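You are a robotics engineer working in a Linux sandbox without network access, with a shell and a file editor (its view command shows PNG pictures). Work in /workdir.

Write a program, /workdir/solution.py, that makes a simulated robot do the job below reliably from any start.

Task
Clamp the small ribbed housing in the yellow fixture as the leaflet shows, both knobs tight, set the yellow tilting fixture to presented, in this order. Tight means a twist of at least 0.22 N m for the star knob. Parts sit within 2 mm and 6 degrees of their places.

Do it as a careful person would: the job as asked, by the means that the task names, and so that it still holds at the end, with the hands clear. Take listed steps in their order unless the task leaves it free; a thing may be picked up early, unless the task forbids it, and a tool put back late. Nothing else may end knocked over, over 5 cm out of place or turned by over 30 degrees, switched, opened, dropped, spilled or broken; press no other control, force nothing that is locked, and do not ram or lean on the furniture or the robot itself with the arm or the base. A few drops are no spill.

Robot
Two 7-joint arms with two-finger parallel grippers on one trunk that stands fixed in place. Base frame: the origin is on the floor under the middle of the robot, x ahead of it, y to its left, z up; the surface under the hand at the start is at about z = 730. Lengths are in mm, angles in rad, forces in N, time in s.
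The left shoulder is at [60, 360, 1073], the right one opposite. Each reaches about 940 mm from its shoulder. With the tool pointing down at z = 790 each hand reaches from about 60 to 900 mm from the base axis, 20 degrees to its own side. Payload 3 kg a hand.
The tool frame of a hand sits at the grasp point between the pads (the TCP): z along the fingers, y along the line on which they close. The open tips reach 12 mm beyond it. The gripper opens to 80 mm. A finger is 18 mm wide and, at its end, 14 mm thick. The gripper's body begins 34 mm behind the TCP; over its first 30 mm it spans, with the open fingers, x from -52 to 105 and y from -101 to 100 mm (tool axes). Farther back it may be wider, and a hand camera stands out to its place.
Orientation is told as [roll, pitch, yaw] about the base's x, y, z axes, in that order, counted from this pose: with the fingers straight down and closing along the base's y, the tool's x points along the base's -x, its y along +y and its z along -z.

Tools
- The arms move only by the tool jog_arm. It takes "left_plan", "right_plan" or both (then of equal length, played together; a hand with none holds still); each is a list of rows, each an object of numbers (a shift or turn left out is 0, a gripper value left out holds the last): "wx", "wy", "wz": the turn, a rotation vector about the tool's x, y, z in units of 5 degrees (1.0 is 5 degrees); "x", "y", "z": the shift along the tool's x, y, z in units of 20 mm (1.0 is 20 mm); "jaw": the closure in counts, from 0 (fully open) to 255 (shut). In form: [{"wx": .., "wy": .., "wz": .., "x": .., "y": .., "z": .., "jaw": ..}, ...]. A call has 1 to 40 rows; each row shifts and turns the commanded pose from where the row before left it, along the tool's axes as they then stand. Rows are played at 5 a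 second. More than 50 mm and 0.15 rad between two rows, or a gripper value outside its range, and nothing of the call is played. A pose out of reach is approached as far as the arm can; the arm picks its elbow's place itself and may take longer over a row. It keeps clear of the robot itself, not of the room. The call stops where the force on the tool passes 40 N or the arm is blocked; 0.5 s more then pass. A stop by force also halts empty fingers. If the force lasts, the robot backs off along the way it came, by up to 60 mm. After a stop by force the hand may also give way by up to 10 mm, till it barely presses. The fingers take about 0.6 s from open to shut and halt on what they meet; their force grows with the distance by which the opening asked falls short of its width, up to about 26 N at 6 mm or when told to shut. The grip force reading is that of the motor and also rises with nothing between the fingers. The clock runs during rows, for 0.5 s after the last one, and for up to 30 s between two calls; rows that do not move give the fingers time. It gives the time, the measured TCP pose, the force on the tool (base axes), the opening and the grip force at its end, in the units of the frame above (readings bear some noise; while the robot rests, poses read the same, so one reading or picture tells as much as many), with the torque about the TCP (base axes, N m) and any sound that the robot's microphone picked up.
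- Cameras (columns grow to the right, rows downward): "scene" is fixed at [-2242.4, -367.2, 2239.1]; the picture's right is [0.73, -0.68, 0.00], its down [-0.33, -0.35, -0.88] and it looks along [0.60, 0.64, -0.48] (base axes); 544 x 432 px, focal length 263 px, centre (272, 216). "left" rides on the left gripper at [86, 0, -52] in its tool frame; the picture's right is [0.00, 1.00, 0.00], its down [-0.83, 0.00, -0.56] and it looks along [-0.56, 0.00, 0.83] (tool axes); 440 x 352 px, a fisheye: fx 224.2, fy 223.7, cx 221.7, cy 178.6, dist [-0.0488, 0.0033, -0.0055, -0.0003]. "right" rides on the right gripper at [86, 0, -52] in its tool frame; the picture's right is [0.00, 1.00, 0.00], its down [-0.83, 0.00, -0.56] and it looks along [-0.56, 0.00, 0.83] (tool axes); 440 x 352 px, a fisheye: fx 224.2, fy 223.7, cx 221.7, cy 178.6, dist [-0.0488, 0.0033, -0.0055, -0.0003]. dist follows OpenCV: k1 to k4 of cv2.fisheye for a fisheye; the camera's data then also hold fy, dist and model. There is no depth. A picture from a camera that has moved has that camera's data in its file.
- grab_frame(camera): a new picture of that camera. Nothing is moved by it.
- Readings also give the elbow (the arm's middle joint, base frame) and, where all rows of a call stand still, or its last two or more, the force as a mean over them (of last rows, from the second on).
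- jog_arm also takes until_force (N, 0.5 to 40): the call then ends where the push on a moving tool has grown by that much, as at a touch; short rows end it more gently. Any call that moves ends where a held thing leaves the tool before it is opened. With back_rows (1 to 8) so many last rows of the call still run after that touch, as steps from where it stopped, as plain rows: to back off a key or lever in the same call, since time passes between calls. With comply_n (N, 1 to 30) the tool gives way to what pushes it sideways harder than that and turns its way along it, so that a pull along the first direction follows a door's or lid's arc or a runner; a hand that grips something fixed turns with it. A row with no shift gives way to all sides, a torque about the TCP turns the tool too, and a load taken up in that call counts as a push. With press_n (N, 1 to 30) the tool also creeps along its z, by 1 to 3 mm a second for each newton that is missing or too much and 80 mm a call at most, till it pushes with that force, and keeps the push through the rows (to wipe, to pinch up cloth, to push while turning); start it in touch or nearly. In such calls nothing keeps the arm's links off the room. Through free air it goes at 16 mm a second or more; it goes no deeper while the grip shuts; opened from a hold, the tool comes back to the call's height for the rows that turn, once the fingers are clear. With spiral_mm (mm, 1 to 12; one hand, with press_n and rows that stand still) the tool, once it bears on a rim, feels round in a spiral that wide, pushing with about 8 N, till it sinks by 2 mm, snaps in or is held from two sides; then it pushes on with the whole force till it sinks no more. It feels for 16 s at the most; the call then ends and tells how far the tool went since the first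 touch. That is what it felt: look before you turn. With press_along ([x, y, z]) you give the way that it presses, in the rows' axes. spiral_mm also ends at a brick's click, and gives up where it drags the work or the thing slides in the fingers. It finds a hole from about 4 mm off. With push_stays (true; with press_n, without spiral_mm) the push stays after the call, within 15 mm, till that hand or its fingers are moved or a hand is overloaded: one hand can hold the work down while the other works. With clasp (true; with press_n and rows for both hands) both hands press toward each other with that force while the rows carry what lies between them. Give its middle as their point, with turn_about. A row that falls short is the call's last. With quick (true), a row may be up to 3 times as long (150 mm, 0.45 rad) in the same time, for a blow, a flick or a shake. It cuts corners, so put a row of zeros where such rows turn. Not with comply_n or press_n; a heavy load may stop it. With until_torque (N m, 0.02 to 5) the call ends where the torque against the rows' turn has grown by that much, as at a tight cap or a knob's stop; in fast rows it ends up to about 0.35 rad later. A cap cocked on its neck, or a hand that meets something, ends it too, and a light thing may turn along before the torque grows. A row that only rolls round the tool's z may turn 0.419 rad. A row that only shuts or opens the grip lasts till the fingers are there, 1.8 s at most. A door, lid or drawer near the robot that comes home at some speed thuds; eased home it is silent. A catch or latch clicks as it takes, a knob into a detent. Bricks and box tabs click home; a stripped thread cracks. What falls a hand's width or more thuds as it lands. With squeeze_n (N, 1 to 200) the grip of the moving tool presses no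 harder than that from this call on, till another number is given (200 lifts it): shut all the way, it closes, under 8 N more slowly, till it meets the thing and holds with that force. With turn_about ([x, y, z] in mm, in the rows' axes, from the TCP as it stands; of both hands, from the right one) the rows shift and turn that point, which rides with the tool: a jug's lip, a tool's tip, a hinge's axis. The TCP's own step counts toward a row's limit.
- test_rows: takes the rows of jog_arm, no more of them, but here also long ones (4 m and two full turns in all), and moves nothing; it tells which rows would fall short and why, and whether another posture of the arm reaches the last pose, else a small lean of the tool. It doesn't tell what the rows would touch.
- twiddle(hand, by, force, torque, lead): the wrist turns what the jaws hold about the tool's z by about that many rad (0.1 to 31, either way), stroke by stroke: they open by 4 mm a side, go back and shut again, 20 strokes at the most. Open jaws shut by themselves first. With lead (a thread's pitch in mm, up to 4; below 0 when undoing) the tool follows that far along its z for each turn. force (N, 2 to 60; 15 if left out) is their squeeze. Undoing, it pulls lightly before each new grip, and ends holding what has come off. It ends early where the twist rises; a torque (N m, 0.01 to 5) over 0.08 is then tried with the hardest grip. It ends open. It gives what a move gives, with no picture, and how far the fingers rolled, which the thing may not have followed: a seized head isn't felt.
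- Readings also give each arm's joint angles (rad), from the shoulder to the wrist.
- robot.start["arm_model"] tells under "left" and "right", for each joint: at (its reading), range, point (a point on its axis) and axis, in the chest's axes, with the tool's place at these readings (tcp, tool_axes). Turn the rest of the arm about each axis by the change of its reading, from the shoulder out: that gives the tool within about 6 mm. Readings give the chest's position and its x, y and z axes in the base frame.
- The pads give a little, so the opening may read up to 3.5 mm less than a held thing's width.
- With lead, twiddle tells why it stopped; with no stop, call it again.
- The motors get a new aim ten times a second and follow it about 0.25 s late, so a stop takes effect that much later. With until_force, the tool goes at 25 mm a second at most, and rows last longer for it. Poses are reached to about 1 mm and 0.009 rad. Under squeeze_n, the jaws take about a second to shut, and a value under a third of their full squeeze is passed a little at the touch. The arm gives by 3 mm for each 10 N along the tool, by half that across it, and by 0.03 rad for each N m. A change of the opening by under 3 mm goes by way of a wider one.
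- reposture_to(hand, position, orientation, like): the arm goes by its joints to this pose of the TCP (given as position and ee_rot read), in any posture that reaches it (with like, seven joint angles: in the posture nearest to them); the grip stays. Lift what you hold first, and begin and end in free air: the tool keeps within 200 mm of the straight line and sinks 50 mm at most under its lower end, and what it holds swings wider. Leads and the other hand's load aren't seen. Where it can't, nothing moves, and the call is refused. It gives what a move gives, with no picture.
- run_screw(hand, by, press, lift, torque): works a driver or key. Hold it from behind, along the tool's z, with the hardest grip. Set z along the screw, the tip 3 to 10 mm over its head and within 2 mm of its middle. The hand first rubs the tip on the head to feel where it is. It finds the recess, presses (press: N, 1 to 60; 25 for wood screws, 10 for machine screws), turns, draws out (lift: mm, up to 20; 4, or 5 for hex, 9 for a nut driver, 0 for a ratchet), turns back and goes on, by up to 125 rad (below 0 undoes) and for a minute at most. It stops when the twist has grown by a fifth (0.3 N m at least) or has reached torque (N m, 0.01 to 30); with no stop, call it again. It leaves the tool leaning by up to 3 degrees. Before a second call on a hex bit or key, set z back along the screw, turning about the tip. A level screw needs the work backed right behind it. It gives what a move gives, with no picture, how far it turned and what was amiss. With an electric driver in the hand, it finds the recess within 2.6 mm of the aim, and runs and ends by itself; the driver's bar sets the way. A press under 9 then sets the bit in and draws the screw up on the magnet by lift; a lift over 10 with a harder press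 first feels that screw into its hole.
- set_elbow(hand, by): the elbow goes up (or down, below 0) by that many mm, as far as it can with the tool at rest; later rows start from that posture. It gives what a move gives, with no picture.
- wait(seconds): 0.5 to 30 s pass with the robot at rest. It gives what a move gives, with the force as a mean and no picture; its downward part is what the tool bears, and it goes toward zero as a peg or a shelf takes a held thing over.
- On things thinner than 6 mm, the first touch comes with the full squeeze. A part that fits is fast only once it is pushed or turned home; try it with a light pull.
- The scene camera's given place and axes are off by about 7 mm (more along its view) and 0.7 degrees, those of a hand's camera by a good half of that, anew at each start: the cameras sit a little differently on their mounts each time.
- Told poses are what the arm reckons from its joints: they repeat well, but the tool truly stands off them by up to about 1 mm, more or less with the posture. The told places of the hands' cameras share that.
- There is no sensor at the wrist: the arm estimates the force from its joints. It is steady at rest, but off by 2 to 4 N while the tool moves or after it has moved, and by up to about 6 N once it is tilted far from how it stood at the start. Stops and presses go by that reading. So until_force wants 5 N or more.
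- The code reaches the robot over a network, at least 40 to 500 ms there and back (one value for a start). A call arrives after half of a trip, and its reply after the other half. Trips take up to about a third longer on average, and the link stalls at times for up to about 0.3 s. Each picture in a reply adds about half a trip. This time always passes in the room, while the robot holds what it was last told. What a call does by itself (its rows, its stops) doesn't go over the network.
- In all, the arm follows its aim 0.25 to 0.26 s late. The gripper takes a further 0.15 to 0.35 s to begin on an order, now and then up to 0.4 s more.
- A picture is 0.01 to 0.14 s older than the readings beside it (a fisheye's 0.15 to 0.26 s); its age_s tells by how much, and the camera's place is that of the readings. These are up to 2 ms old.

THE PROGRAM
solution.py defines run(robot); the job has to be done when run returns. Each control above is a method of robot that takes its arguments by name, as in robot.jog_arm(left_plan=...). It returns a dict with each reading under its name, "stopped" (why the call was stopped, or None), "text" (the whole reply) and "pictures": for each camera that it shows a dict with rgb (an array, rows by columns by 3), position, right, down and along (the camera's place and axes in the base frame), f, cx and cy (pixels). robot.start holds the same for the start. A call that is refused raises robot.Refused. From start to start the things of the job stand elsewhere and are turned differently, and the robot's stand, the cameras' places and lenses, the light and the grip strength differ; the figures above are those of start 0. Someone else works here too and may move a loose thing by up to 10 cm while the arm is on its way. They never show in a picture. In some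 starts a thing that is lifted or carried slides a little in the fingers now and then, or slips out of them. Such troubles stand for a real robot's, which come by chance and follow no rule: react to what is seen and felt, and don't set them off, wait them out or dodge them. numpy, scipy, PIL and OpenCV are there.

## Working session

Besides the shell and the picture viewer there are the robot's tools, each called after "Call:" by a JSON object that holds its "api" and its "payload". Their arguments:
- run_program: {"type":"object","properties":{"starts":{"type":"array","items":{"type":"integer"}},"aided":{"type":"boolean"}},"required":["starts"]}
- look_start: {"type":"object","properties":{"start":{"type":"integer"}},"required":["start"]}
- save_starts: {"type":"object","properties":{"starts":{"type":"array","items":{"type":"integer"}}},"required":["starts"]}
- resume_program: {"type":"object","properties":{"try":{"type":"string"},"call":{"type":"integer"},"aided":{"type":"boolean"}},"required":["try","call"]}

Start 0 reads:
t: 0.0
left_position: [555.7, 359.5, 1144.8]
left_ee_rot: [0.0, 0.0, 0.0]
left_contact_force: [0.0, 0.0, 0.0]
left_torque: [0.0, 0.0, 0.0]
left_gripper_width: 80.0
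left_gripper_force: 0.0
left_joint angles: [0.026, -0.201, -0.024, 2.105, -0.005, 1.237, 0.005]
left_elbow: [78.0, 361.0, 1398.9]
right_position: [579.8, -192.0, 1093.5]
right_ee_rot: [0.0, 0.0, 0.0]
right_contact_force: [0.0, 0.0, 0.0]
right_torque: [0.0, 0.0, 0.0]
right_gripper_width: 80.0
right_gripper_force: 0.1
right_joint angles: [0.232, -0.021, 0.08, 2.035, 0.002, 1.129, 0.311]
right_elbow: [132.0, -336.0, 1391.0]
chest position: [-0.0, -0.2, 1073.1]
chest axes: [[1.0, 0.0, 0.0], [0.0, 1.0, 0.0], [0.0, 0.0, 1.0]]
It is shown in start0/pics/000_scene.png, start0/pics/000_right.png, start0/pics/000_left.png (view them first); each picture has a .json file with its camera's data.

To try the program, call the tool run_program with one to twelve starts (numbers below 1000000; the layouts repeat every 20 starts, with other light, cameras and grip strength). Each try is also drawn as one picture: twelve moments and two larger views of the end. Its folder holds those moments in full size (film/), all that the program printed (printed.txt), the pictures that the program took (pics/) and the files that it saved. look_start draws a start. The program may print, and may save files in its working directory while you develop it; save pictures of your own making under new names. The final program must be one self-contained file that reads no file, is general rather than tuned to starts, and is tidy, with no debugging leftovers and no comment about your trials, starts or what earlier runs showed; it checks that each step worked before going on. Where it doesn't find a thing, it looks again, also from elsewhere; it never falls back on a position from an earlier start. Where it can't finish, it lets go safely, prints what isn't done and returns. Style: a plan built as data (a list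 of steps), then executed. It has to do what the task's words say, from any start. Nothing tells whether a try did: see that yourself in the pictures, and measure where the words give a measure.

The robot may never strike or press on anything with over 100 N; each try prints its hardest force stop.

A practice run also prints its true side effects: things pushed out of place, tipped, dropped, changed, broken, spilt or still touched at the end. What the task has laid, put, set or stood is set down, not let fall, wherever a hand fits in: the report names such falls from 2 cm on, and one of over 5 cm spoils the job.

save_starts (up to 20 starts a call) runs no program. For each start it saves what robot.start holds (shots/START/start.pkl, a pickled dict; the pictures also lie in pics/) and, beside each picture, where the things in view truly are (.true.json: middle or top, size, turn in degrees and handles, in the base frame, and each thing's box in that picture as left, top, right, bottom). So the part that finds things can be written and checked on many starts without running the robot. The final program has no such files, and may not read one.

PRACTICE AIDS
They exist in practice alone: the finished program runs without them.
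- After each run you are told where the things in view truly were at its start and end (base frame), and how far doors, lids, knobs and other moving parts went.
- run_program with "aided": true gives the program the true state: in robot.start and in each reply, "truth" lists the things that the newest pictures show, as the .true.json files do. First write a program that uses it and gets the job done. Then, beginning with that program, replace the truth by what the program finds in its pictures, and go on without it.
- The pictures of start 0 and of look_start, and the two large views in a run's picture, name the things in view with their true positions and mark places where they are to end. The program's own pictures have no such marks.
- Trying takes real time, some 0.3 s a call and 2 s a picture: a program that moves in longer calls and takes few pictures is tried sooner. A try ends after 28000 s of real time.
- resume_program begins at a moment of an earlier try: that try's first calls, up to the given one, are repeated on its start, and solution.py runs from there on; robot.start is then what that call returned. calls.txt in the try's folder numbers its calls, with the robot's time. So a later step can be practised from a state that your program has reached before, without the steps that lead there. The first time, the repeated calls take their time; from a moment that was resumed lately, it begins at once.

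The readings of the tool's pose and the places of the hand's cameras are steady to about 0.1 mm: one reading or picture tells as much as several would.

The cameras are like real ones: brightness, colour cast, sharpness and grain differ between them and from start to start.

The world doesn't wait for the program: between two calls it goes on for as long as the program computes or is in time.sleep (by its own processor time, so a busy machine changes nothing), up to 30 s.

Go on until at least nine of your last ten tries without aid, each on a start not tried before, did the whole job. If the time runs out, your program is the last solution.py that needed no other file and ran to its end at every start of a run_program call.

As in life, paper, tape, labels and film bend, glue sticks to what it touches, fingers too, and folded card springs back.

```bash
cd /workdir; ls -laR . | head -50; for f in start0/pics/*.json; do echo $f; cat $f; echo; done; nproc; python3 -V
```

```text
.:
total 16
drwxr-xr-x  4 agent agent 4096 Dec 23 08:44 .
drwxr-xr-x 22 root  root  4096 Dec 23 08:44 ..
drwxr-xr-x  2 agent agent 4096 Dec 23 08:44 pics
drwxr-xr-x  3 agent agent 4096 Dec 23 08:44 start0

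./pics:
total 8
drwxr-xr-x 2 agent agent 4096 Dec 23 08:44 .
drwxr-xr-x 4 agent agent 4096 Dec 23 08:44 ..

./start0:
total 12
drwxr-xr-x 3 agent agent 4096 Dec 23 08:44 .
drwxr-xr-x 4 agent agent 4096 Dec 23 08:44 ..
drwxr-xr-x 2 agent agent 4096 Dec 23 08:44 pics

./start0/pics:
total 800
drwxr-xr-x 2 agent agent   4096 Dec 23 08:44 .
drwxr-xr-x 3 agent agent   4096 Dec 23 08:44 ..
-rw-r--r-- 1 agent agent    271 Jan  1  1970 000_left.json
-rw-r--r-- 1 agent agent 226612 Jan  1  1970 000_left.png
-rw-r--r-- 1 agent agent    272 Jan  1  1970 000_right.json
-rw-r--r-- 1 agent agent 240151 Jan  1  1970 000_right.png
-rw-r--r-- 1 agent agent    199 Jan  1  1970 000_scene.json
-rw-r--r-- 1 agent agent 326768 Jan  1  1970 000_scene.png
start0/pics/000_left.json
{"position": [468.2, 360.2, 1197.3], "right": [-0.0001, 1.0, 0.001], "down": [0.8265, -0.0005, 0.5629], "along": [0.5629, 0.0008, -0.8265], "f": 224.2, "cx": 221.7, "cy": 178.6, "fy": 223.7, "dist": [-0.0488, 0.0033, -0.0055, -0.0003], "model": "fisheye", "age_s": 0.231}
start0/pics/000_right.json
{"position": [493.6, -191.7, 1146.5], "right": [0.0005, 1.0, 0.0007], "down": [0.8267, -0.0009, 0.5628], "along": [0.5628, 0.0003, -0.8267], "f": 224.2, "cx": 221.7, "cy": 178.6, "fy": 223.7, "dist": [-0.0488, 0.0033, -0.0055, -0.0003], "model": "fisheye", "age_s": 0.229}
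start0/pics/000_scene.json
{"position": [-2242.4, -367.2, 2239.1], "right": [0.7315, -0.6819, 0.0], "down": [-0.3275, -0.3513, -0.8771], "along": [0.5981, 0.6416, -0.4803], "f": 263.3, "cx": 272.0, "cy": 216.0, "age_s": 0.045}
2
Python 3.13.15
```

View /workdir/start0/pics/000_scene.png

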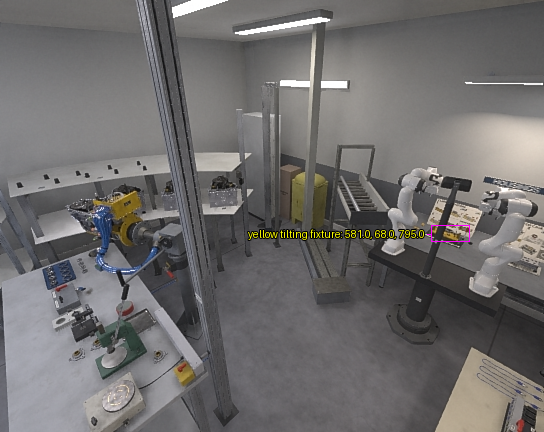

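View /workdir/start0/pics/000_right.png

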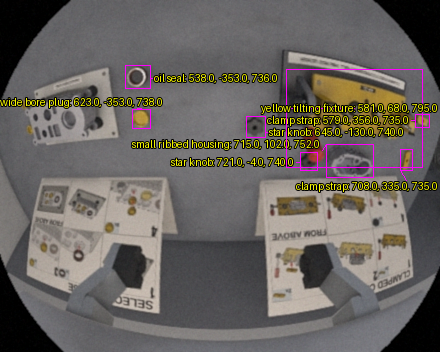

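View /workdir/start0/pics/000_left.png

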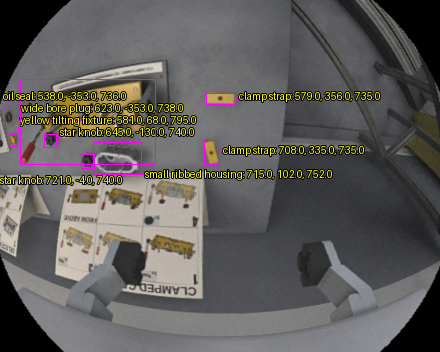

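Call:
{"api": "save_starts", "payload": {"starts": [0,1,2,3,4,5,6,7,8,9,10,11,12,13,14,15,16,17,18,19]}}

```text
shots/0: start.pkl, pics/000_scene.true.json, pics/000_right.true.json, pics/000_left.true.json
shots/1: start.pkl, pics/000_scene.true.json, pics/000_right.true.json, pics/000_left.true.json
shots/2: start.pkl, pics/000_scene.true.json, pics/000_right.true.json, pics/000_left.true.json
shots/3: start.pkl, pics/000_scene.true.json, pics/000_right.true.json, pics/000_left.true.json
shots/4: start.pkl, pics/000_scene.true.json, pics/000_right.true.json, pics/000_left.true.json
shots/5: start.pkl, pics/000_scene.true.json, pics/000_right.true.json, pics/000_left.true.json
shots/6: start.pkl, pics/000_scene.true.json, pics/000_right.true.json, pics/000_left.true.json
shots/7: start.pkl, pics/000_scene.true.json, pics/000_right.true.json, pics/000_left.true.json
shots/8: start.pkl, pics/000_scene.true.json, pics/000_right.true.json, pics/000_left.true.json
shots/9: start.pkl, pics/000_scene.true.json, pics/000_right.true.json, pics/000_left.true.json
shots/10: start.pkl, pics/000_scene.true.json, pics/000_right.true.json, pics/000_left.true.json
shots/11: start.pkl, pics/000_scene.true.json, pics/000_right.true.json, pics/000_left.true.json
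shots/12: start.pkl, pics/000_scene.true.json, pics/000_right.true.json, pics/000_left.true.json
shots/13: start.pkl, pics/000_scene.true.json, pics/000_right.true.json, pics/000_left.true.json
shots/14: start.pkl, pics/000_scene.true.json, pics/000_right.true.json, pics/000_left.true.json
shots/15: start.pkl, pics/000_scene.true.json, pics/000_right.true.json, pics/000_left.true.json
shots/16: start.pkl, pics/000_scene.true.json, pics/000_right.true.json, pics/000_left.true.json
shots/17: start.pkl, pics/000_scene.true.json, pics/000_right.true.json, pics/000_left.true.json
shots/18: start.pkl, pics/000_scene.true.json, pics/000_right.true.json, pics/000_left.true.json
shots/19: start.pkl, pics/000_scene.true.json, pics/000_right.true.json, pics/000_left.true.json
```

Call:
{"api": "look_start", "payload": {"start": 1}}

```text
t: 0.0
left_position: [591.3, 184.7, 1082.5]
left_ee_rot: [0.0, 0.0, 0.0]
left_contact_force: [0.0, 0.0, 0.0]
left_torque: [0.0, 0.0, 0.0]
left_gripper_width: 80.0
left_gripper_force: 0.0
left_joint angles: [0.227, 0.028, 0.093, 2.004, -0.002, 1.11, 0.321]
left_elbow: [147.1, 332.0, 1387.0]
right_position: [493.2, -253.0, 1085.6]
right_ee_rot: [0.0, 0.0, 0.0]
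right_contact_force: [0.0, 0.0, 0.0]
right_torque: [0.0, 0.0, 0.0]
right_gripper_width: 80.0
right_gripper_force: 0.1
right_joint angles: [0.117, -0.319, 0.117, 2.374, 0.042, 1.084, 0.208]
right_elbow: [38.0, -352.9, 1399.0]
chest position: [-0.2, 0.2, 1073.0]
chest axes: [[1.0, 0.0, 0.0], [0.0, 1.0, 0.0], [0.0, 0.0, 1.0]]
head pan, tilt: [0.105, 0.88]
pictures: runs/002_start1/pics/000_scene.png, runs/002_start1/pics/000_right.png, runs/002_start1/pics/000_left.png
```

```bash
cd /workdir; ls shots/0 shots/0/pics; cat shots/0/pics/000_right.true.json; echo; cat shots/0/pics/000_scene.true.json; echo; python3 -c "
import pickle
d=pickle.load(open('shots/0/start.pkl','rb'))
for k,v in d.items():
    if k!='pictures': print(k, v)
print(d['pictures'].keys())
for k,v in d['pictures']['left'].items(): print(k, v if k!='rgb' else v.shape)
"; python3 -c "import cv2,scipy,numpy;print(cv2.__version__,scipy.__version__,numpy.__version__)"; pip list 2>/dev/null
```

```text
shots/0:
pics
start.pkl

shots/0/pics:
000_left.json
000_left.png
000_left.true.json
000_right.json
000_right.png
000_right.true.json
000_scene.json
000_scene.png
000_scene.true.json
{"time_s": 0.0, "things": [{"name": "small ribbed housing", "centre": [715.0, 102.0, 752.0], "size": [122.0, 57.0, 44.0], "yaw": -96.0, "tilt": 0, "foot_top_z": [730.0, 774.0], "box": [326, 144, 373, 177]}, {"name": "clamp strap", "centre": [579.0, 356.0, 735.0], "size": [58.0, 22.0, 10.0], "yaw": 88.0, "tilt": 0, "foot_top_z": [730.0, 740.0], "box": [415, 114, 429, 127]}, {"name": "clamp strap", "centre": [708.0, 335.0, 735.0], "size": [58.0, 22.0, 10.0], "yaw": 11.0, "tilt": 0, "foot_top_z": [730.0, 740.0], "box": [400, 149, 412, 170]}, {"name": "star knob", "centre": [645.0, -130.0, 740.0], "size": [34.0, 34.0, 21.0], "yaw": 92.0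, "tilt": 0, "foot_top_z": [730.0, 751.0], "box": [246, 116, 265, 137]}, {"name": "star knob", "centre": [721.0, -4.0, 740.0], "size": [34.0, 34.0, 21.0], "yaw": -70.0, "tilt": 0, "foot_top_z": [730.0, 751.0], "box": [300, 152, 317, 170]}, {"name": "yellow tilting fixture", "centre": [581.0, 68.0, 795.0], "handles": [[611.0, -71.0, 888.0]], "moves": "turns", "axis": [0.0, -1.0, 0.0], "pivot": [578.0, 82.0, 798.0], "now": -0.0, "shut_open": [0.0, 40.0], "box": [286, 69, 422, 167]}, {"name": "wide bore plug", "centre": [623.0, -353.0, 738.0], "size": [34.0, 34.0, 17.0], "yaw": -90.0, "tilt": 0, "foot_top_z": [730.0, 747.0], "box": [132, 109, 150, 128]}, {"name": "oil seal", "centre": [538.0, -353.0, 736.0], "size": [40.0, 40.0, 12.0], "yaw": -90.0, "tilt": 0, "foot_top_z": [730.0, 742.0], "box": [125, 65, 150, 88]}]}
{"time_s": 0.0, "things": [{"name": "small ribbed housing", "centre": [715.0, 102.0, 752.0], "size": [122.0, 57.0, 44.0], "yaw": -96.0, "tilt": 0, "foot_top_z": [730.0, 774.0]}, {"name": "clamp strap", "centre": [579.0, 356.0, 735.0], "size": [58.0, 22.0, 10.0], "yaw": 88.0, "tilt": 0, "foot_top_z": [730.0, 740.0]}, {"name": "clamp strap", "centre": [708.0, 335.0, 735.0], "size": [58.0, 22.0, 10.0], "yaw": 11.0, "tilt": 0, "foot_top_z": [730.0, 740.0]}, {"name": "star knob", "centre": [645.0, -130.0, 740.0], "size": [34.0, 34.0, 21.0], "yaw": 92.0, "tilt": 0, "foot_top_z": [730.0, 751.0]}, {"name": "star knob", "centre": [721.0, -4.0, 740.0], "size": [34.0, 34.0, 21.0], "yaw": -70.0, "tilt": 0, "foot_top_z": [730.0, 751.0]}, {"name": "yellow tilting fixture", "centre": [581.0, 68.0, 795.0], "handles": [[611.0, -71.0, 888.0]], "moves": "turns", "axis": [0.0, -1.0, 0.0], "pivot": [578.0, 82.0, 798.0], "now": -0.0, "shut_open": [0.0, 40.0], "box": [431, 225, 469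, 241]}, {"name": "wide bore plug", "centre": [623.0, -353.0, 738.0], "size": [34.0, 34.0, 17.0], "yaw": -90.0, "tilt": 0, "foot_top_z": [730.0, 747.0]}, {"name": "oil seal", "centre": [538.0, -353.0, 736.0], "size": [40.0, 40.0, 12.0], "yaw": -90.0, "tilt": 0, "foot_top_z": [730.0, 742.0]}]}
stopped None
text t: 0.0
left_position: [555.7, 359.5, 1144.8]
left_ee_rot: [0.0, 0.0, 0.0]
left_contact_force: [0.0, 0.0, 0.0]
left_torque: [0.0, 0.0, 0.0]
left_gripper_width: 80.0
left_gripper_force: 0.0
left_joint angles: [0.026, -0.201, -0.024, 2.105, -0.005, 1.237, 0.005]
left_elbow: [78.0, 361.0, 1398.9]
right_position: [579.8, -192.0, 1093.5]
right_ee_rot: [0.0, 0.0, 0.0]
right_contact_force: [0.0, 0.0, 0.0]
right_torque: [0.0, 0.0, 0.0]
right_gripper_width: 80.0
right_gripper_force: 0.1
right_joint angles: [0.232, -0.021, 0.08, 2.035, 0.002, 1.129, 0.311]
right_elbow: [132.0, -336.0, 1391.0]
chest position: [-0.0, -0.2, 1073.1]
chest axes: [[1.0, 0.0, 0.0], [0.0, 1.0, 0.0], [0.0, 0.0, 1.0]]
t 0.0
left_position [555.7, 359.5, 1144.8]
left_ee_rot [0.0, 0.0, 0.0]
left_contact_force [0.0, 0.0, 0.0]
left_torque [0.0, 0.0, 0.0]
left_gripper_width 80.0
left_gripper_force 0.0
left_joint angles [0.026, -0.201, -0.024, 2.105, -0.005, 1.237, 0.005]
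left_elbow [78.0, 361.0, 1398.9]
right_position [579.8, -192.0, 1093.5]
right_ee_rot [0.0, 0.0, 0.0]
right_contact_force [0.0, 0.0, 0.0]
right_torque [0.0, 0.0, 0.0]
right_gripper_width 80.0
right_gripper_force 0.1
right_joint angles [0.232, -0.021, 0.08, 2.035, 0.002, 1.129, 0.311]
right_elbow [132.0, -336.0, 1391.0]
chest position [-0.0, -0.2, 1073.1]
chest axes [[1.0, 0.0, 0.0], [0.0, 1.0, 0.0], [0.0, 0.0, 1.0]]
arm_model {'left': {'at': [0.0267, -0.20141, -0.02374, 2.10504, -0.00489, 1.23761, 0.00541], 'range': [[-2.86234, 2.86234], [-1.72788, 1.72788], [-2.86234, 2.86234], [0.10472, 3.03687], [-2.86234, 2.86234], [-0.57596, 3.12414], [-3.64774, 2.07694]], 'point': [[60.0, 360.0, 0.0], [60.0, 360.0, 0.0], [-3.2, 361.7, 309.6], [77.7, 361.5, 326.1], [467.5, 359.9, 278.6], [467.5, 359.9, 278.6], [555.6, 359.4, 171.6]], 'axis': [[0.0, 0.0, -1.0], [0.0267, 0.9996, 0.0], [0.1999, -0.0053, -0.9798], [0.0035, 1.0, -0.0047], [-0.9451, 0.0049, 0.3268], [0.0051, 1.0, -0.0001], [-0.0003, 0.0001, 1.0]], 'slides': [False, False, False, False, False, False, False], 'tcp': [555.6, 359.4, 71.6], 'tool_axes': [[-1.0, -0.0004, -0.0003], [-0.0004, 1.0, -0.0001], [0.0003, -0.0001, -1.0]]}, 'right': {'at': [0.2323, -0.02112, 0.08011, 2.03436, 0.00192, 1.1287, 0.31154], 'range': [[-2.86234, 2.86234], [-1.72788, 1.72788], [-2.86234, 2.86234], [0.10472, 3.03687], [-2.86234, 2.86234], [-0.57596, 3.12414], [-3.64774, 2.07694]], 'point': [[60.0, -360.0, 0.0], [60.0, -360.0, 0.0], [53.5, -361.5, 315.9], [132.0, -336.2, 317.7], [495.9, -218.8, 227.8], [495.9, -218.8, 227.8], [579.6, -191.9, 120.7]], 'axis': [[0.0, 0.0, 1.0], [-0.2302, 0.9731, 0.0], [-0.0205, -0.0049, 0.9998], [-0.3073, 0.9516, -0.0017], [0.8601, 0.277, -0.4283], [-0.3065, 0.9519, 0.0001], [-0.0004, 0.0, -1.0]], 'slides': [False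, False, False, False, False, False, False], 'tcp': [579.6, -191.9, 20.7], 'tool_axes': [[-1.0, -0.0001, 0.0004], [-0.0001, 1.0, 0.0], [-0.0004, 0.0, -1.0]]}}
dict_keys(['scene', 'right', 'left'])
position [ 468.2  360.2 1197.3]
right [-1.e-04  1.e+00  1.e-03]
down [ 8.265e-01 -5.000e-04  5.629e-01]
along [ 5.629e-01  8.000e-04 -8.265e-01]
f 224.2
cx 221.7
cy 178.6
fy 223.7
dist [-0.0488  0.0033 -0.0055 -0.0003]
model fisheye
age_s 0.231
rgb (352, 440, 3)
4.12.0 1.16.1 2.3.5
```

```bash
cd /workdir; mkdir -p dev; python3 -c "
import cv2, numpy as np
rows=[]
for grp in range(4):
    ims=[]
    for s in range(grp*5,grp*5+5):
        ims.append(np.hstack([cv2.imread(f'shots/{s}/pics/000_{c}.png') for c in ('right','left')]))
    ims.append(np.zeros_like(ims[0]))
    cv2.imwrite(f'dev/grp{grp}.png', np.vstack([np.hstack(ims[i:i+2]) for i in (0,2,4)]))
"
```

```text
(no output)
```

View /workdir/dev/grp0.png

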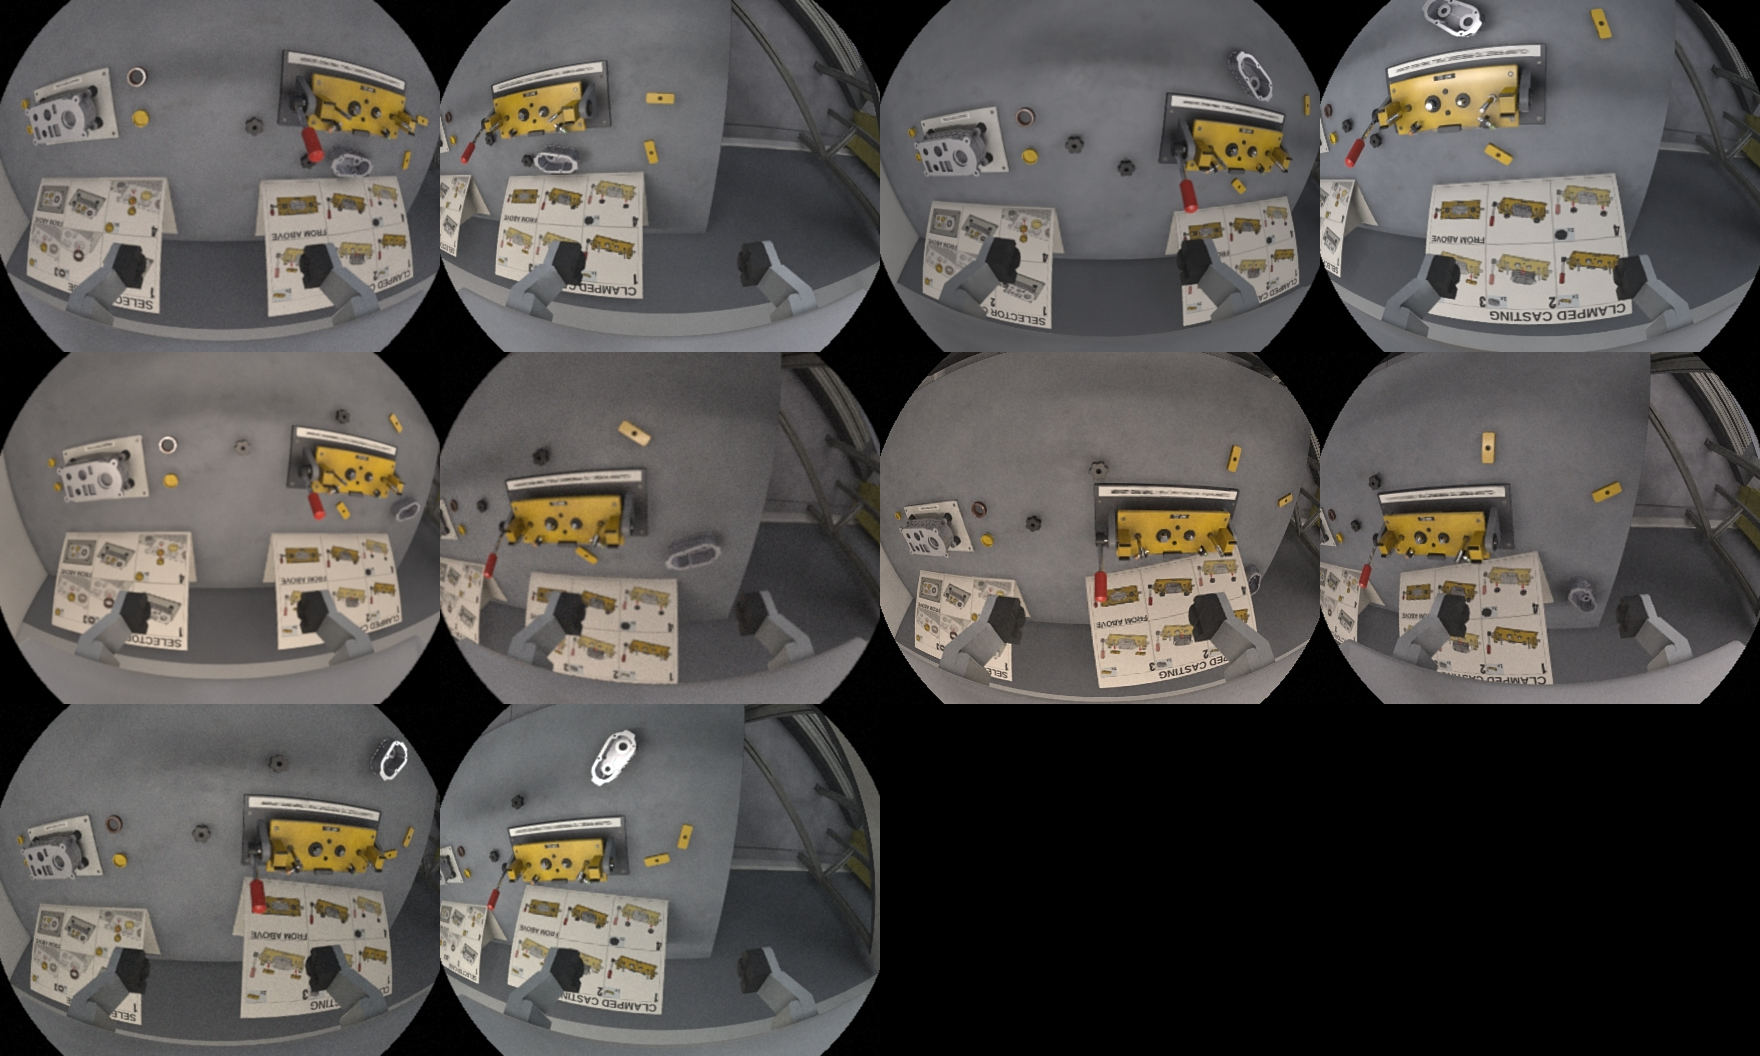

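```bash
cd /workdir; python3 -c "
import json,pickle
for s in range(20):
    d=pickle.load(open(f'shots/{s}/start.pkl','rb'))
    print('---',s,d['left_position'],d['right_position'],d['chest position'])
    for t in json.load(open(f'shots/{s}/pics/000_scene.true.json'))['things']:
        if t['name'] in('wide bore plug','oil seal'): continue
        if 'pivot' in t: print('  ',t['name'],t['centre'],t['handles'],t['axis'],t['pivot'],t['now'],t['shut_open'])
        else: print('  ',t['name'],t['centre'],t['size'],t['yaw'],t['tilt'],t['foot_top_z'])
"
```

```text
--- 0 [555.7, 359.5, 1144.8] [579.8, -192.0, 1093.5] [-0.0, -0.2, 1073.1]
   small ribbed housing [715.0, 102.0, 752.0] [122.0, 57.0, 44.0] -96.0 0 [730.0, 774.0]
   clamp strap [579.0, 356.0, 735.0] [58.0, 22.0, 10.0] 88.0 0 [730.0, 740.0]
   clamp strap [708.0, 335.0, 735.0] [58.0, 22.0, 10.0] 11.0 0 [730.0, 740.0]
   star knob [645.0, -130.0, 740.0] [34.0, 34.0, 21.0] 92.0 0 [730.0, 751.0]
   star knob [721.0, -4.0, 740.0] [34.0, 34.0, 21.0] -70.0 0 [730.0, 751.0]
   yellow tilting fixture [581.0, 68.0, 795.0] [[611.0, -71.0, 888.0]] [0.0, -1.0, 0.0] [578.0, 82.0, 798.0] -0.0 [0.0, 40.0]
--- 1 [591.3, 184.7, 1082.5] [493.2, -253.0, 1085.6] [-0.2, 0.2, 1073.0]
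   small ribbed housing [422.0, 42.0, 752.0] [122.0, 57.0, 44.0] 54.0 0 [730.0, 774.0]
   clamp strap [445.0, 290.0, 735.0] [58.0, 22.0, 10.0] -160.0 0 [730.0, 740.0]
   clamp strap [707.0, 104.0, 735.0] [58.0, 22.0, 10.0] 54.0 0 [730.0, 740.0]
   star knob [598.0, -306.0, 740.0] [34.0, 34.0, 21.0] -58.0 0 [730.0, 751.0]
   star knob [652.0, -203.0, 740.0] [34.0, 34.0, 21.0] -55.0 0 [730.0, 751.0]
   yellow tilting fixture [581.0, 18.0, 795.0] [[611.0, -121.0, 888.0]] [0.0, -1.0, 0.0] [578.0, 32.0, 798.0] -0.0 [0.0, 40.0]
   leaflet [865.0, 148.0, 863.0] [420.0, 193.0, 265.0] -85.0 0 [730.0, 995.0]
--- 2 [500.5, 172.2, 1075.2] [584.2, -335.5, 1156.5] [-0.1, -0.0, 1073.1]
   small ribbed housing [724.0, 243.0, 752.0] [122.0, 57.0, 44.0] 110.0 0 [730.0, 774.0]
   clamp strap [472.0, 127.0, 735.0] [58.0, 22.0, 10.0] -126.0 0 [730.0, 740.0]
   clamp strap [751.0, -5.0, 735.0] [58.0, 22.0, 10.0] 46.0 0 [730.0, 740.0]
   star knob [499.0, -62.0, 740.0] [34.0, 34.0, 21.0] -30.0 0 [730.0, 751.0]
   star knob [597.0, -292.0, 740.0] [34.0, 34.0, 21.0] -109.0 0 [730.0, 751.0]
   yellow tilting fixture [631.0, -32.0, 795.0] [[661.0, -171.0, 888.0]] [0.0, -1.0, 0.0] [628.0, -18.0, 798.0] -0.0 [0.0, 40.0]
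--- 3 [427.5, 307.9, 1063.2] [405.3, -65.7, 1093.6] [0.1, 0.0, 1072.9]
   small ribbed housing [788.0, 414.0, 752.0] [122.0, 57.0, 44.0] -151.0 0 [730.0, 774.0]
   clamp strap [418.0, 212.0, 735.0] [58.0, 22.0, 10.0] -6.0 0 [730.0, 740.0]
   clamp strap [504.0, 431.0, 735.0] [58.0, 22.0, 10.0] 119.0 0 [730.0, 740.0]
   star knob [459.0, -73.0, 740.0] [34.0, 34.0, 21.0] 7.0 0 [730.0, 751.0]
   star knob [575.0, -217.0, 740.0] [34.0, 34.0, 21.0] 76.0 0 [730.0, 751.0]
   yellow tilting fixture [581.0, 68.0, 795.0] [[611.0, -71.0, 888.0]] [0.0, -1.0, 0.0] [578.0, 82.0, 798.0] -0.0 [0.0, 40.0]
--- 4 [489.7, 226.3, 1149.7] [544.7, -222.2, 1100.5] [0.0, -0.1, 1072.9]
   small ribbed housing [408.0, 135.0, 752.0] [122.0, 57.0, 44.0] 145.0 0 [730.0, 774.0]
   clamp strap [592.0, 279.0, 735.0] [58.0, 22.0, 10.0] 168.0 0 [730.0, 740.0]
   clamp strap [652.0, 216.0, 735.0] [58.0, 22.0, 10.0] 104.0 0 [730.0, 740.0]
   star knob [618.0, -264.0, 740.0] [34.0, 34.0, 21.0] 173.0 0 [730.0, 751.0]
   star knob [475.0, -122.0, 740.0] [34.0, 34.0, 21.0] 143.0 0 [730.0, 751.0]
   yellow tilting fixture [631.0, -32.0, 795.0] [[661.0, -171.0, 888.0]] [0.0, -1.0, 0.0] [628.0, -18.0, 798.0] -0.0 [0.0, 40.0]
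--- 5 [581.7, 167.2, 1077.5] [621.7, -233.8, 1167.1] [0.0, 0.1, 1073.1]
   small ribbed housing [531.0, 229.0, 752.0] [122.0, 57.0, 44.0] -135.0 0 [730.0, 774.0]
   clamp strap [648.0, 262.0, 735.0] [58.0, 22.0, 10.0] 115.0 0 [730.0, 740.0]
   clamp strap [821.0, 54.0, 735.0] [58.0, 22.0, 10.0] 36.0 0 [730.0, 740.0]
   star knob [533.0, -123.0, 740.0] [34.0, 34.0, 21.0] 164.0 0 [730.0, 751.0]
   star knob [742.0, -249.0, 740.0] [34.0, 34.0, 21.0] 132.0 0 [730.0, 751.0]
   yellow tilting fixture [681.0, -32.0, 795.0] [[711.0, -171.0, 888.0]] [0.0, -1.0, 0.0] [678.0, -18.0, 798.0] -0.0 [0.0, 40.0]
--- 6 [630.7, 286.1, 1156.4] [622.2, -235.7, 1109.2] [-0.0, 0.1, 1072.8]
   small ribbed housing [476.0, 304.0, 752.0] [122.0, 57.0, 44.0] 157.0 0 [730.0, 774.0]
   clamp strap [757.0, 147.0, 735.0] [58.0, 22.0, 10.0] -95.0 0 [730.0, 740.0]
   clamp strap [668.0, 285.0, 735.0] [58.0, 22.0, 10.0] 61.0 0 [730.0, 740.0]
   star knob [633.0, -191.0, 740.0] [34.0, 34.0, 21.0] 128.0 0 [730.0, 751.0]
   star knob [445.0, -93.0, 740.0] [34.0, 34.0, 21.0] 47.0 0 [730.0, 751.0]
   yellow tilting fixture [631.0, 18.0, 795.0] [[661.0, -121.0, 888.0]] [0.0, -1.0, 0.0] [628.0, 32.0, 798.0] -0.0 [0.0, 40.0]
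--- 7 [593.5, 350.3, 1146.8] [677.8, -157.6, 1150.3] [0.2, -0.1, 1073.0]
   small ribbed housing [605.0, 391.0, 752.0] [122.0, 57.0, 44.0] -53.0 0 [730.0, 774.0]
   clamp strap [738.0, 368.0, 735.0] [58.0, 22.0, 10.0] 125.0 0 [730.0, 740.0]
   clamp strap [785.0, 134.0, 735.0] [58.0, 22.0, 10.0] 90.0 0 [730.0, 740.0]
   star knob [760.0, -102.0, 740.0] [34.0, 34.0, 21.0] -10.0 0 [730.0, 751.0]
   star knob [379.0, 48.0, 740.0] [34.0, 34.0, 21.0] 46.0 0 [730.0, 751.0]
   yellow tilting fixture [631.0, 68.0, 795.0] [[661.0, -71.0, 888.0]] [0.0, -1.0, 0.0] [628.0, 82.0, 798.0] -0.0 [0.0, 40.0]
--- 8 [513.9, 166.3, 1168.2] [554.7, -283.6, 1064.9] [-0.0, 0.0, 1073.3]
   small ribbed housing [425.0, 142.0, 752.0] [122.0, 57.0, 44.0] -97.0 0 [730.0, 774.0]
   clamp strap [755.0, 12.0, 735.0] [58.0, 22.0, 10.0] -5.0 0 [730.0, 740.0]
   clamp strap [831.0, 312.0, 735.0] [58.0, 22.0, 10.0] -164.0 0 [730.0, 740.0]
   star knob [637.0, -297.0, 740.0] [34.0, 34.0, 21.0] -20.0 0 [730.0, 751.0]
   star knob [515.0, -216.0, 740.0] [34.0, 34.0, 21.0] 116.0 0 [730.0, 751.0]
   yellow tilting fixture [631.0, -32.0, 795.0] [[661.0, -171.0, 888.0]] [0.0, -1.0, 0.0] [628.0, -18.0, 798.0] -0.0 [0.0, 40.0]
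--- 9 [521.0, 333.9, 1081.0] [666.2, -176.5, 1128.2] [0.0, 0.0, 1072.9]
   small ribbed housing [735.0, 403.0, 752.0] [122.0, 57.0, 44.0] 69.0 0 [730.0, 774.0]
   clamp strap [742.0, 165.0, 735.0] [58.0, 22.0, 10.0] -57.0 0 [730.0, 740.0]
   clamp strap [508.0, 286.0, 735.0] [58.0, 22.0, 10.0] 152.0 0 [730.0, 740.0]
   star knob [659.0, -132.0, 740.0] [34.0, 34.0, 21.0] -21.0 0 [730.0, 751.0]
   star knob [494.0, -17.0, 740.0] [34.0, 34.0, 21.0] 52.0 0 [730.0, 751.0]
   yellow tilting fixture [631.0, 68.0, 795.0] [[661.0, -71.0, 888.0]] [0.0, -1.0, 0.0] [628.0, 82.0, 798.0] -0.0 [0.0, 40.0]
--- 10 [383.0, 379.0, 1077.8] [601.0, -16.6, 1120.0] [0.0, -0.1, 1073.0]
   small ribbed housing [680.0, 494.0, 752.0] [122.0, 57.0, 44.0] 38.0 0 [730.0, 774.0]
   clamp strap [765.0, 319.0, 735.0] [58.0, 22.0, 10.0] 70.0 0 [730.0, 740.0]
   clamp strap [482.0, 269.0, 735.0] [58.0, 22.0, 10.0] -67.0 0 [730.0, 740.0]
   star knob [719.0, 47.0, 740.0] [34.0, 34.0, 21.0] 149.0 0 [730.0, 751.0]
   star knob [517.0, 32.0, 740.0] [34.0, 34.0, 21.0] 33.0 0 [730.0, 751.0]
   yellow tilting fixture [631.0, 218.0, 795.0] [[661.0, 79.0, 888.0]] [0.0, -1.0, 0.0] [628.0, 232.0, 798.0] -0.0 [0.0, 40.0]
--- 11 [576.7, 358.5, 1090.9] [596.6, -162.6, 1076.5] [-0.1, 0.3, 1072.9]
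   small ribbed housing [636.0, 367.0, 752.0] [122.0, 57.0, 44.0] -75.0 0 [730.0, 774.0]
   clamp strap [806.0, 434.0, 735.0] [58.0, 22.0, 10.0] 27.0 0 [730.0, 740.0]
   clamp strap [472.0, 177.0, 735.0] [58.0, 22.0, 10.0] 53.0 0 [730.0, 740.0]
   star knob [500.0, 70.0, 740.0] [34.0, 34.0, 21.0] -34.0 0 [730.0, 751.0]
   star knob [536.0, -136.0, 740.0] [34.0, 34.0, 21.0] -39.0 0 [730.0, 751.0]
   yellow tilting fixture [681.0, 68.0, 795.0] [[711.0, -71.0, 888.0]] [0.0, -1.0, 0.0] [678.0, 82.0, 798.0] -0.0 [0.0, 40.0]
--- 12 [516.5, 272.3, 1144.3] [593.7, -193.5, 1130.6] [-0.1, -0.0, 1073.0]
   small ribbed housing [562.0, 107.0, 752.0] [122.0, 57.0, 44.0] -150.0 0 [730.0, 774.0]
   clamp strap [820.0, 294.0, 735.0] [58.0, 22.0, 10.0] -157.0 0 [730.0, 740.0]
   clamp strap [853.0, 31.0, 735.0] [58.0, 22.0, 10.0] 58.0 0 [730.0, 740.0]
   star knob [657.0, -275.0, 740.0] [34.0, 34.0, 21.0] 104.0 0 [730.0, 751.0]
   star knob [795.0, -155.0, 740.0] [34.0, 34.0, 21.0] 71.0 0 [730.0, 751.0]
   yellow tilting fixture [731.0, 68.0, 795.0] [[761.0, -71.0, 888.0]] [0.0, -1.0, 0.0] [728.0, 82.0, 798.0] -0.0 [0.0, 40.0]
--- 13 [534.9, 265.6, 1164.7] [581.5, -151.5, 1120.4] [-0.0, -0.1, 1073.1]
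   small ribbed housing [571.0, 356.0, 752.0] [122.0, 57.0, 44.0] 25.0 0 [730.0, 774.0]
   clamp strap [451.0, 365.0, 735.0] [58.0, 22.0, 10.0] 43.0 0 [730.0, 740.0]
   clamp strap [350.0, 127.0, 735.0] [58.0, 22.0, 10.0] 78.0 0 [730.0, 740.0]
   star knob [402.0, -148.0, 740.0] [34.0, 34.0, 21.0] 103.0 0 [730.0, 751.0]
   star knob [692.0, -94.0, 740.0] [34.0, 34.0, 21.0] -15.0 0 [730.0, 751.0]
   yellow tilting fixture [581.0, 68.0, 795.0] [[611.0, -71.0, 888.0]] [0.0, -1.0, 0.0] [578.0, 82.0, 798.0] -0.0 [0.0, 40.0]
   leaflet [803.0, 187.0, 863.0] [420.0, 193.0, 265.0] -81.0 0 [730.0, 995.0]
--- 14 [501.8, 247.7, 1161.4] [593.8, -194.9, 1099.4] [0.1, 0.0, 1073.2]
   small ribbed housing [803.0, 214.0, 752.0] [122.0, 57.0, 44.0] 99.0 0 [730.0, 774.0]
   clamp strap [688.0, 372.0, 735.0] [58.0, 22.0, 10.0] -129.0 0 [730.0, 740.0]
   clamp strap [831.0, 115.0, 735.0] [58.0, 22.0, 10.0] -167.0 0 [730.0, 740.0]
   star knob [595.0, -178.0, 740.0] [34.0, 34.0, 21.0] 141.0 0 [730.0, 751.0]
   star knob [469.0, 123.0, 740.0] [34.0, 34.0, 21.0] -40.0 0 [730.0, 751.0]
   yellow tilting fixture [681.0, 68.0, 795.0] [[711.0, -71.0, 888.0]] [0.0, -1.0, 0.0] [678.0, 82.0, 798.0] -0.0 [0.0, 40.0]
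--- 15 [566.0, 184.7, 1093.7] [474.6, -213.8, 1096.9] [-0.0, 0.0, 1072.8]
   small ribbed housing [562.0, 200.0, 752.0] [122.0, 57.0, 44.0] 67.0 0 [730.0, 774.0]
   clamp strap [497.0, 17.0, 735.0] [58.0, 22.0, 10.0] 16.0 0 [730.0, 740.0]
   clamp strap [735.0, 312.0, 735.0] [58.0, 22.0, 10.0] -118.0 0 [730.0, 740.0]
   star knob [830.0, -131.0, 740.0] [34.0, 34.0, 21.0] -82.0 0 [730.0, 751.0]
   star knob [820.0, 57.0, 740.0] [34.0, 34.0, 21.0] -51.0 0 [730.0, 751.0]
   yellow tilting fixture [681.0, -32.0, 795.0] [[711.0, -171.0, 888.0]] [0.0, -1.0, 0.0] [678.0, -18.0, 798.0] -0.0 [0.0, 40.0]
--- 16 [622.7, 163.2, 1064.9] [475.6, -249.5, 1118.6] [0.2, 0.2, 1072.8]
   small ribbed housing [502.0, 148.0, 752.0] [122.0, 57.0, 44.0] 162.0 0 [730.0, 774.0]
   clamp strap [779.0, 298.0, 735.0] [58.0, 22.0, 10.0] 142.0 0 [730.0, 740.0]
   clamp strap [845.0, 10.0, 735.0] [58.0, 22.0, 10.0] -105.0 0 [730.0, 740.0]
   star knob [837.0, -74.0, 740.0] [34.0, 34.0, 21.0] -80.0 0 [730.0, 751.0]
   star knob [723.0, -309.0, 740.0] [34.0, 34.0, 21.0] 169.0 0 [730.0, 751.0]
   yellow tilting fixture [731.0, -82.0, 795.0] [[761.0, -221.0, 888.0]] [0.0, -1.0, 0.0] [728.0, -68.0, 798.0] -0.0 [0.0, 40.0]
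--- 17 [571.6, 356.3, 1085.5] [590.9, -155.8, 1129.9] [-0.1, 0.1, 1073.0]
   small ribbed housing [391.0, 287.0, 752.0] [122.0, 57.0, 44.0] -63.0 0 [730.0, 774.0]
   clamp strap [610.0, 400.0, 735.0] [58.0, 22.0, 10.0] 144.0 0 [730.0, 740.0]
   clamp strap [692.0, 235.0, 735.0] [58.0, 22.0, 10.0] -81.0 0 [730.0, 740.0]
   star knob [579.0, -136.0, 740.0] [34.0, 34.0, 21.0] 149.0 0 [730.0, 751.0]
   star knob [717.0, 12.0, 740.0] [34.0, 34.0, 21.0] 114.0 0 [730.0, 751.0]
   yellow tilting fixture [581.0, 68.0, 795.0] [[611.0, -71.0, 888.0]] [0.0, -1.0, 0.0] [578.0, 82.0, 798.0] -0.0 [0.0, 40.0]
--- 18 [547.4, 267.2, 1152.7] [637.9, -262.1, 1140.9] [-0.0, 0.1, 1073.0]
   small ribbed housing [413.0, 165.0, 752.0] [122.0, 57.0, 44.0] 7.0 0 [730.0, 774.0]
   clamp strap [732.0, 224.0, 735.0] [58.0, 22.0, 10.0] 75.0 0 [730.0, 740.0]
   clamp strap [621.0, 277.0, 735.0] [58.0, 22.0, 10.0] 47.0 0 [730.0, 740.0]
   star knob [742.0, 47.0, 740.0] [34.0, 34.0, 21.0] -44.0 0 [730.0, 751.0]
   star knob [594.0, -238.0, 740.0] [34.0, 34.0, 21.0] -50.0 0 [730.0, 751.0]
   yellow tilting fixture [631.0, 18.0, 795.0] [[661.0, -121.0, 888.0]] [0.0, -1.0, 0.0] [628.0, 32.0, 798.0] -0.0 [0.0, 40.0]
--- 19 [632.5, 147.0, 1122.9] [449.7, -301.6, 1062.0] [-0.0, 0.0, 1073.1]
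   small ribbed housing [739.0, -24.0, 752.0] [122.0, 57.0, 44.0] -64.0 0 [730.0, 774.0]
   clamp strap [406.0, 195.0, 735.0] [58.0, 22.0, 10.0] -72.0 0 [730.0, 740.0]
   clamp strap [471.0, -37.0, 735.0] [58.0, 22.0, 10.0] 169.0 0 [730.0, 740.0]
   star knob [469.0, -248.0, 740.0] [34.0, 34.0, 21.0] -145.0 0 [730.0, 751.0]
   star knob [436.0, -176.0, 740.0] [34.0, 34.0, 21.0] -151.0 0 [730.0, 751.0]
   yellow tilting fixture [631.0, -32.0, 795.0] [[661.0, -171.0, 888.0]] [0.0, -1.0, 0.0] [628.0, -18.0, 798.0] -0.0 [0.0, 40.0]
   leaflet [916.0, 13.0, 863.0] [420.0, 193.0, 265.0] -94.0 0 [730.0, 995.0]
```

View /workdir/dev/grp1.png

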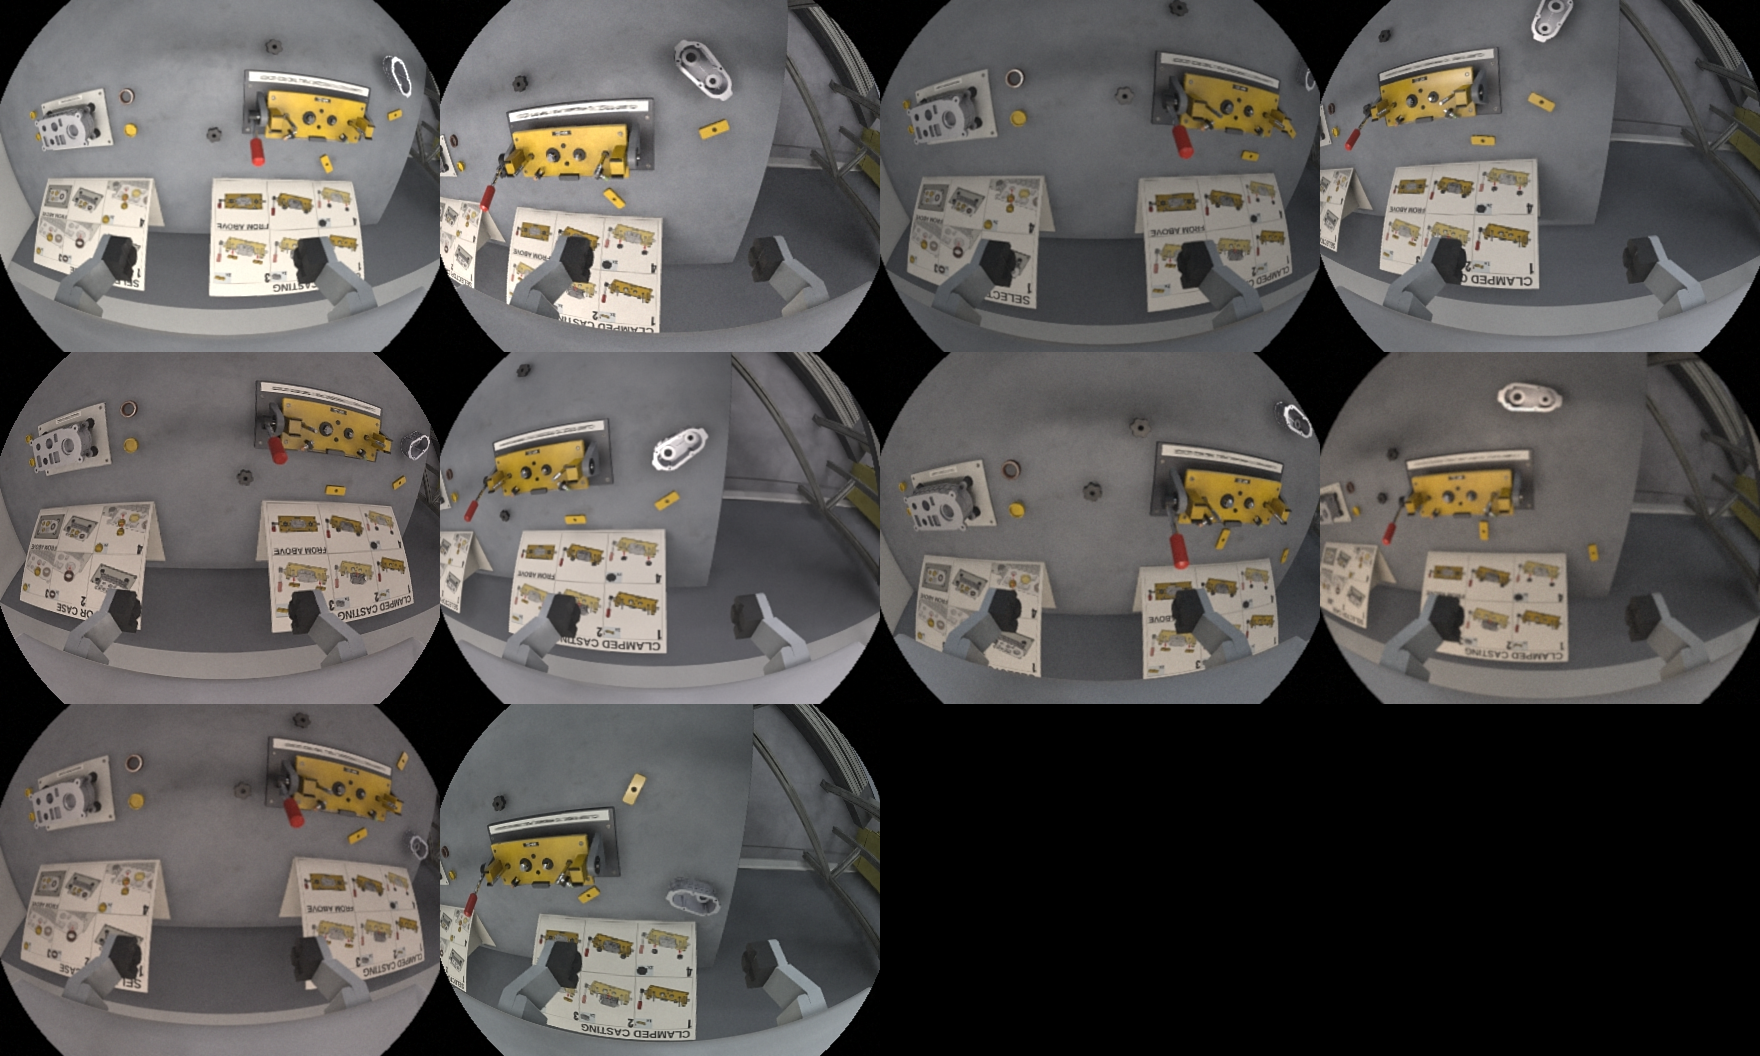

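```bash
cd /workdir; cat > dev/lib.py <<'EOF'
import math, pickle
import numpy as np, cv2
from scipy.spatial.transform import Rotation as Rot
R0 = np.diag([-1.0, 1.0, -1.0])
CAM_AT = np.array([86.0, 0, -52.0])
CAM_AXES = np.array([[0,1,0],[-0.8267,0,-0.5628],[-0.5628,0,0.8267]]).T
def rot(rpy): return Rot.from_euler('xyz', rpy).as_matrix() @ R0
def rotd(r=0,p=0,y=0): return rot(np.radians([r,p,y]))
def unit(v):
    v=np.asarray(v,float); return v/np.linalg.norm(v)
class Bot:
    def __init__(s, robot):
        s.r=robot; s.last=dict(robot.start); s.n=0; s.log=[]
    def upd(s, rep):
        s.last.update(rep); return rep
    def pose(s,h): return np.array(s.last[h+'_position'],float), rot(s.last[h+'_ee_rot'])
    def rows(s,p0,Ra,p1,Rb,step=45,astep=0.14,jaw=None):
        rv=Rot.from_matrix(Ra.T@Rb).as_rotvec()
        n=max(1,math.ceil(np.linalg.norm(p1-p0)/step),math.ceil(np.linalg.norm(rv)/astep))
        out=[];R=Ra
        for i in range(n):
            d=R.T@(p1-p0)/n/20; w=np.degrees(rv/n)/5
            row=dict(x=d[0],y=d[1],z=d[2],wx=w[0],wy=w[1],wz=w[2])
            row={k:float(v) for k,v in row.items()}
            if jaw is not None: row['jaw']=jaw
            out.append(row); R=R@Rot.from_rotvec(rv/n).as_matrix()
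        return out
    def jog(s,h,rows,**kw):
        for i in range(0,len(rows),40):
            rep=s.upd(s.r.jog_arm(**{h+'_plan':rows[i:i+40]},**kw))
            if rep['stopped']: print('STOPPED',rep['stopped']); break
        return rep
    def move(s,h,p,R=None,step=45,astep=0.14,jaw=None,**kw):
        p0,Ra=s.pose(h)
        if R is None: R=Ra
        p=np.asarray(p,float)
        rep=s.jog(h,s.rows(p0,Ra,p,R,step,astep,jaw),**kw)
        p1,Rb=s.pose(h)
        print(h,'move',np.round(p,1),'err',np.round(p1-p,1),round(np.linalg.norm(Rot.from_matrix(R.T@Rb).as_rotvec()),4),'F',rep[h+'_contact_force'],'w',rep[h+'_gripper_width'],'t',rep['t'],'pics',list(rep.get('pictures',{})))
        return rep
    def cam_to(s,h,c,R,**kw):
        return s.move(h,np.asarray(c,float)-R@CAM_AT,R,**kw)
    def look(s,h,target,dist,R,**kw):
        return s.cam_to(h,np.asarray(target,float)-dist*(R@CAM_AXES[:,2]),R,**kw)
    def snap(s,h,name):
        rep=s.upd(s.r.grab_frame(camera=h))
        pic=dict(rep['pictures'][h])
        if h!='scene':
            pic['tcp'],pic['R']=s.pose(h); pic['width']=s.last[h+'_gripper_width']
        pic['truth']=rep.get('truth')
        pickle.dump(pic,open(name+'.pkl','wb'))
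        return pic
EOF
cat > dev/e1.py <<'EOF'
def run(robot):
    b=Bot(robot)
    print(robot.start.get('truth'))
    rep=b.move('right',[500,-350,1100])
    print(rep['text']); print(rep.keys())
    # leaflet
    R=rotd(0,-36,0)
    b.cam_to('left',[560,130,1030],R)
    b.snap('left','leaf0')
    for i,y in enumerate((250,130,10)):
        b.cam_to('left',[640,y,1000],R)
        b.snap('left',f'leaf{i+1}')
    b.cam_to('left',[500,80,1100],rotd(0,0,0))
    b.look('left',[580,82,810],230,rotd(0,0,0)); b.snap('left','fix0')
    b.look('left',[580,82,810],230,rotd(0,30,0)); b.snap('left','fix1')
    b.look('left',[500,82,740],200,rotd(0,0,0)); b.snap('left','fix2')
EOF
cat dev/lib.py dev/e1.py > solution.py
```

```text
(no output)
```

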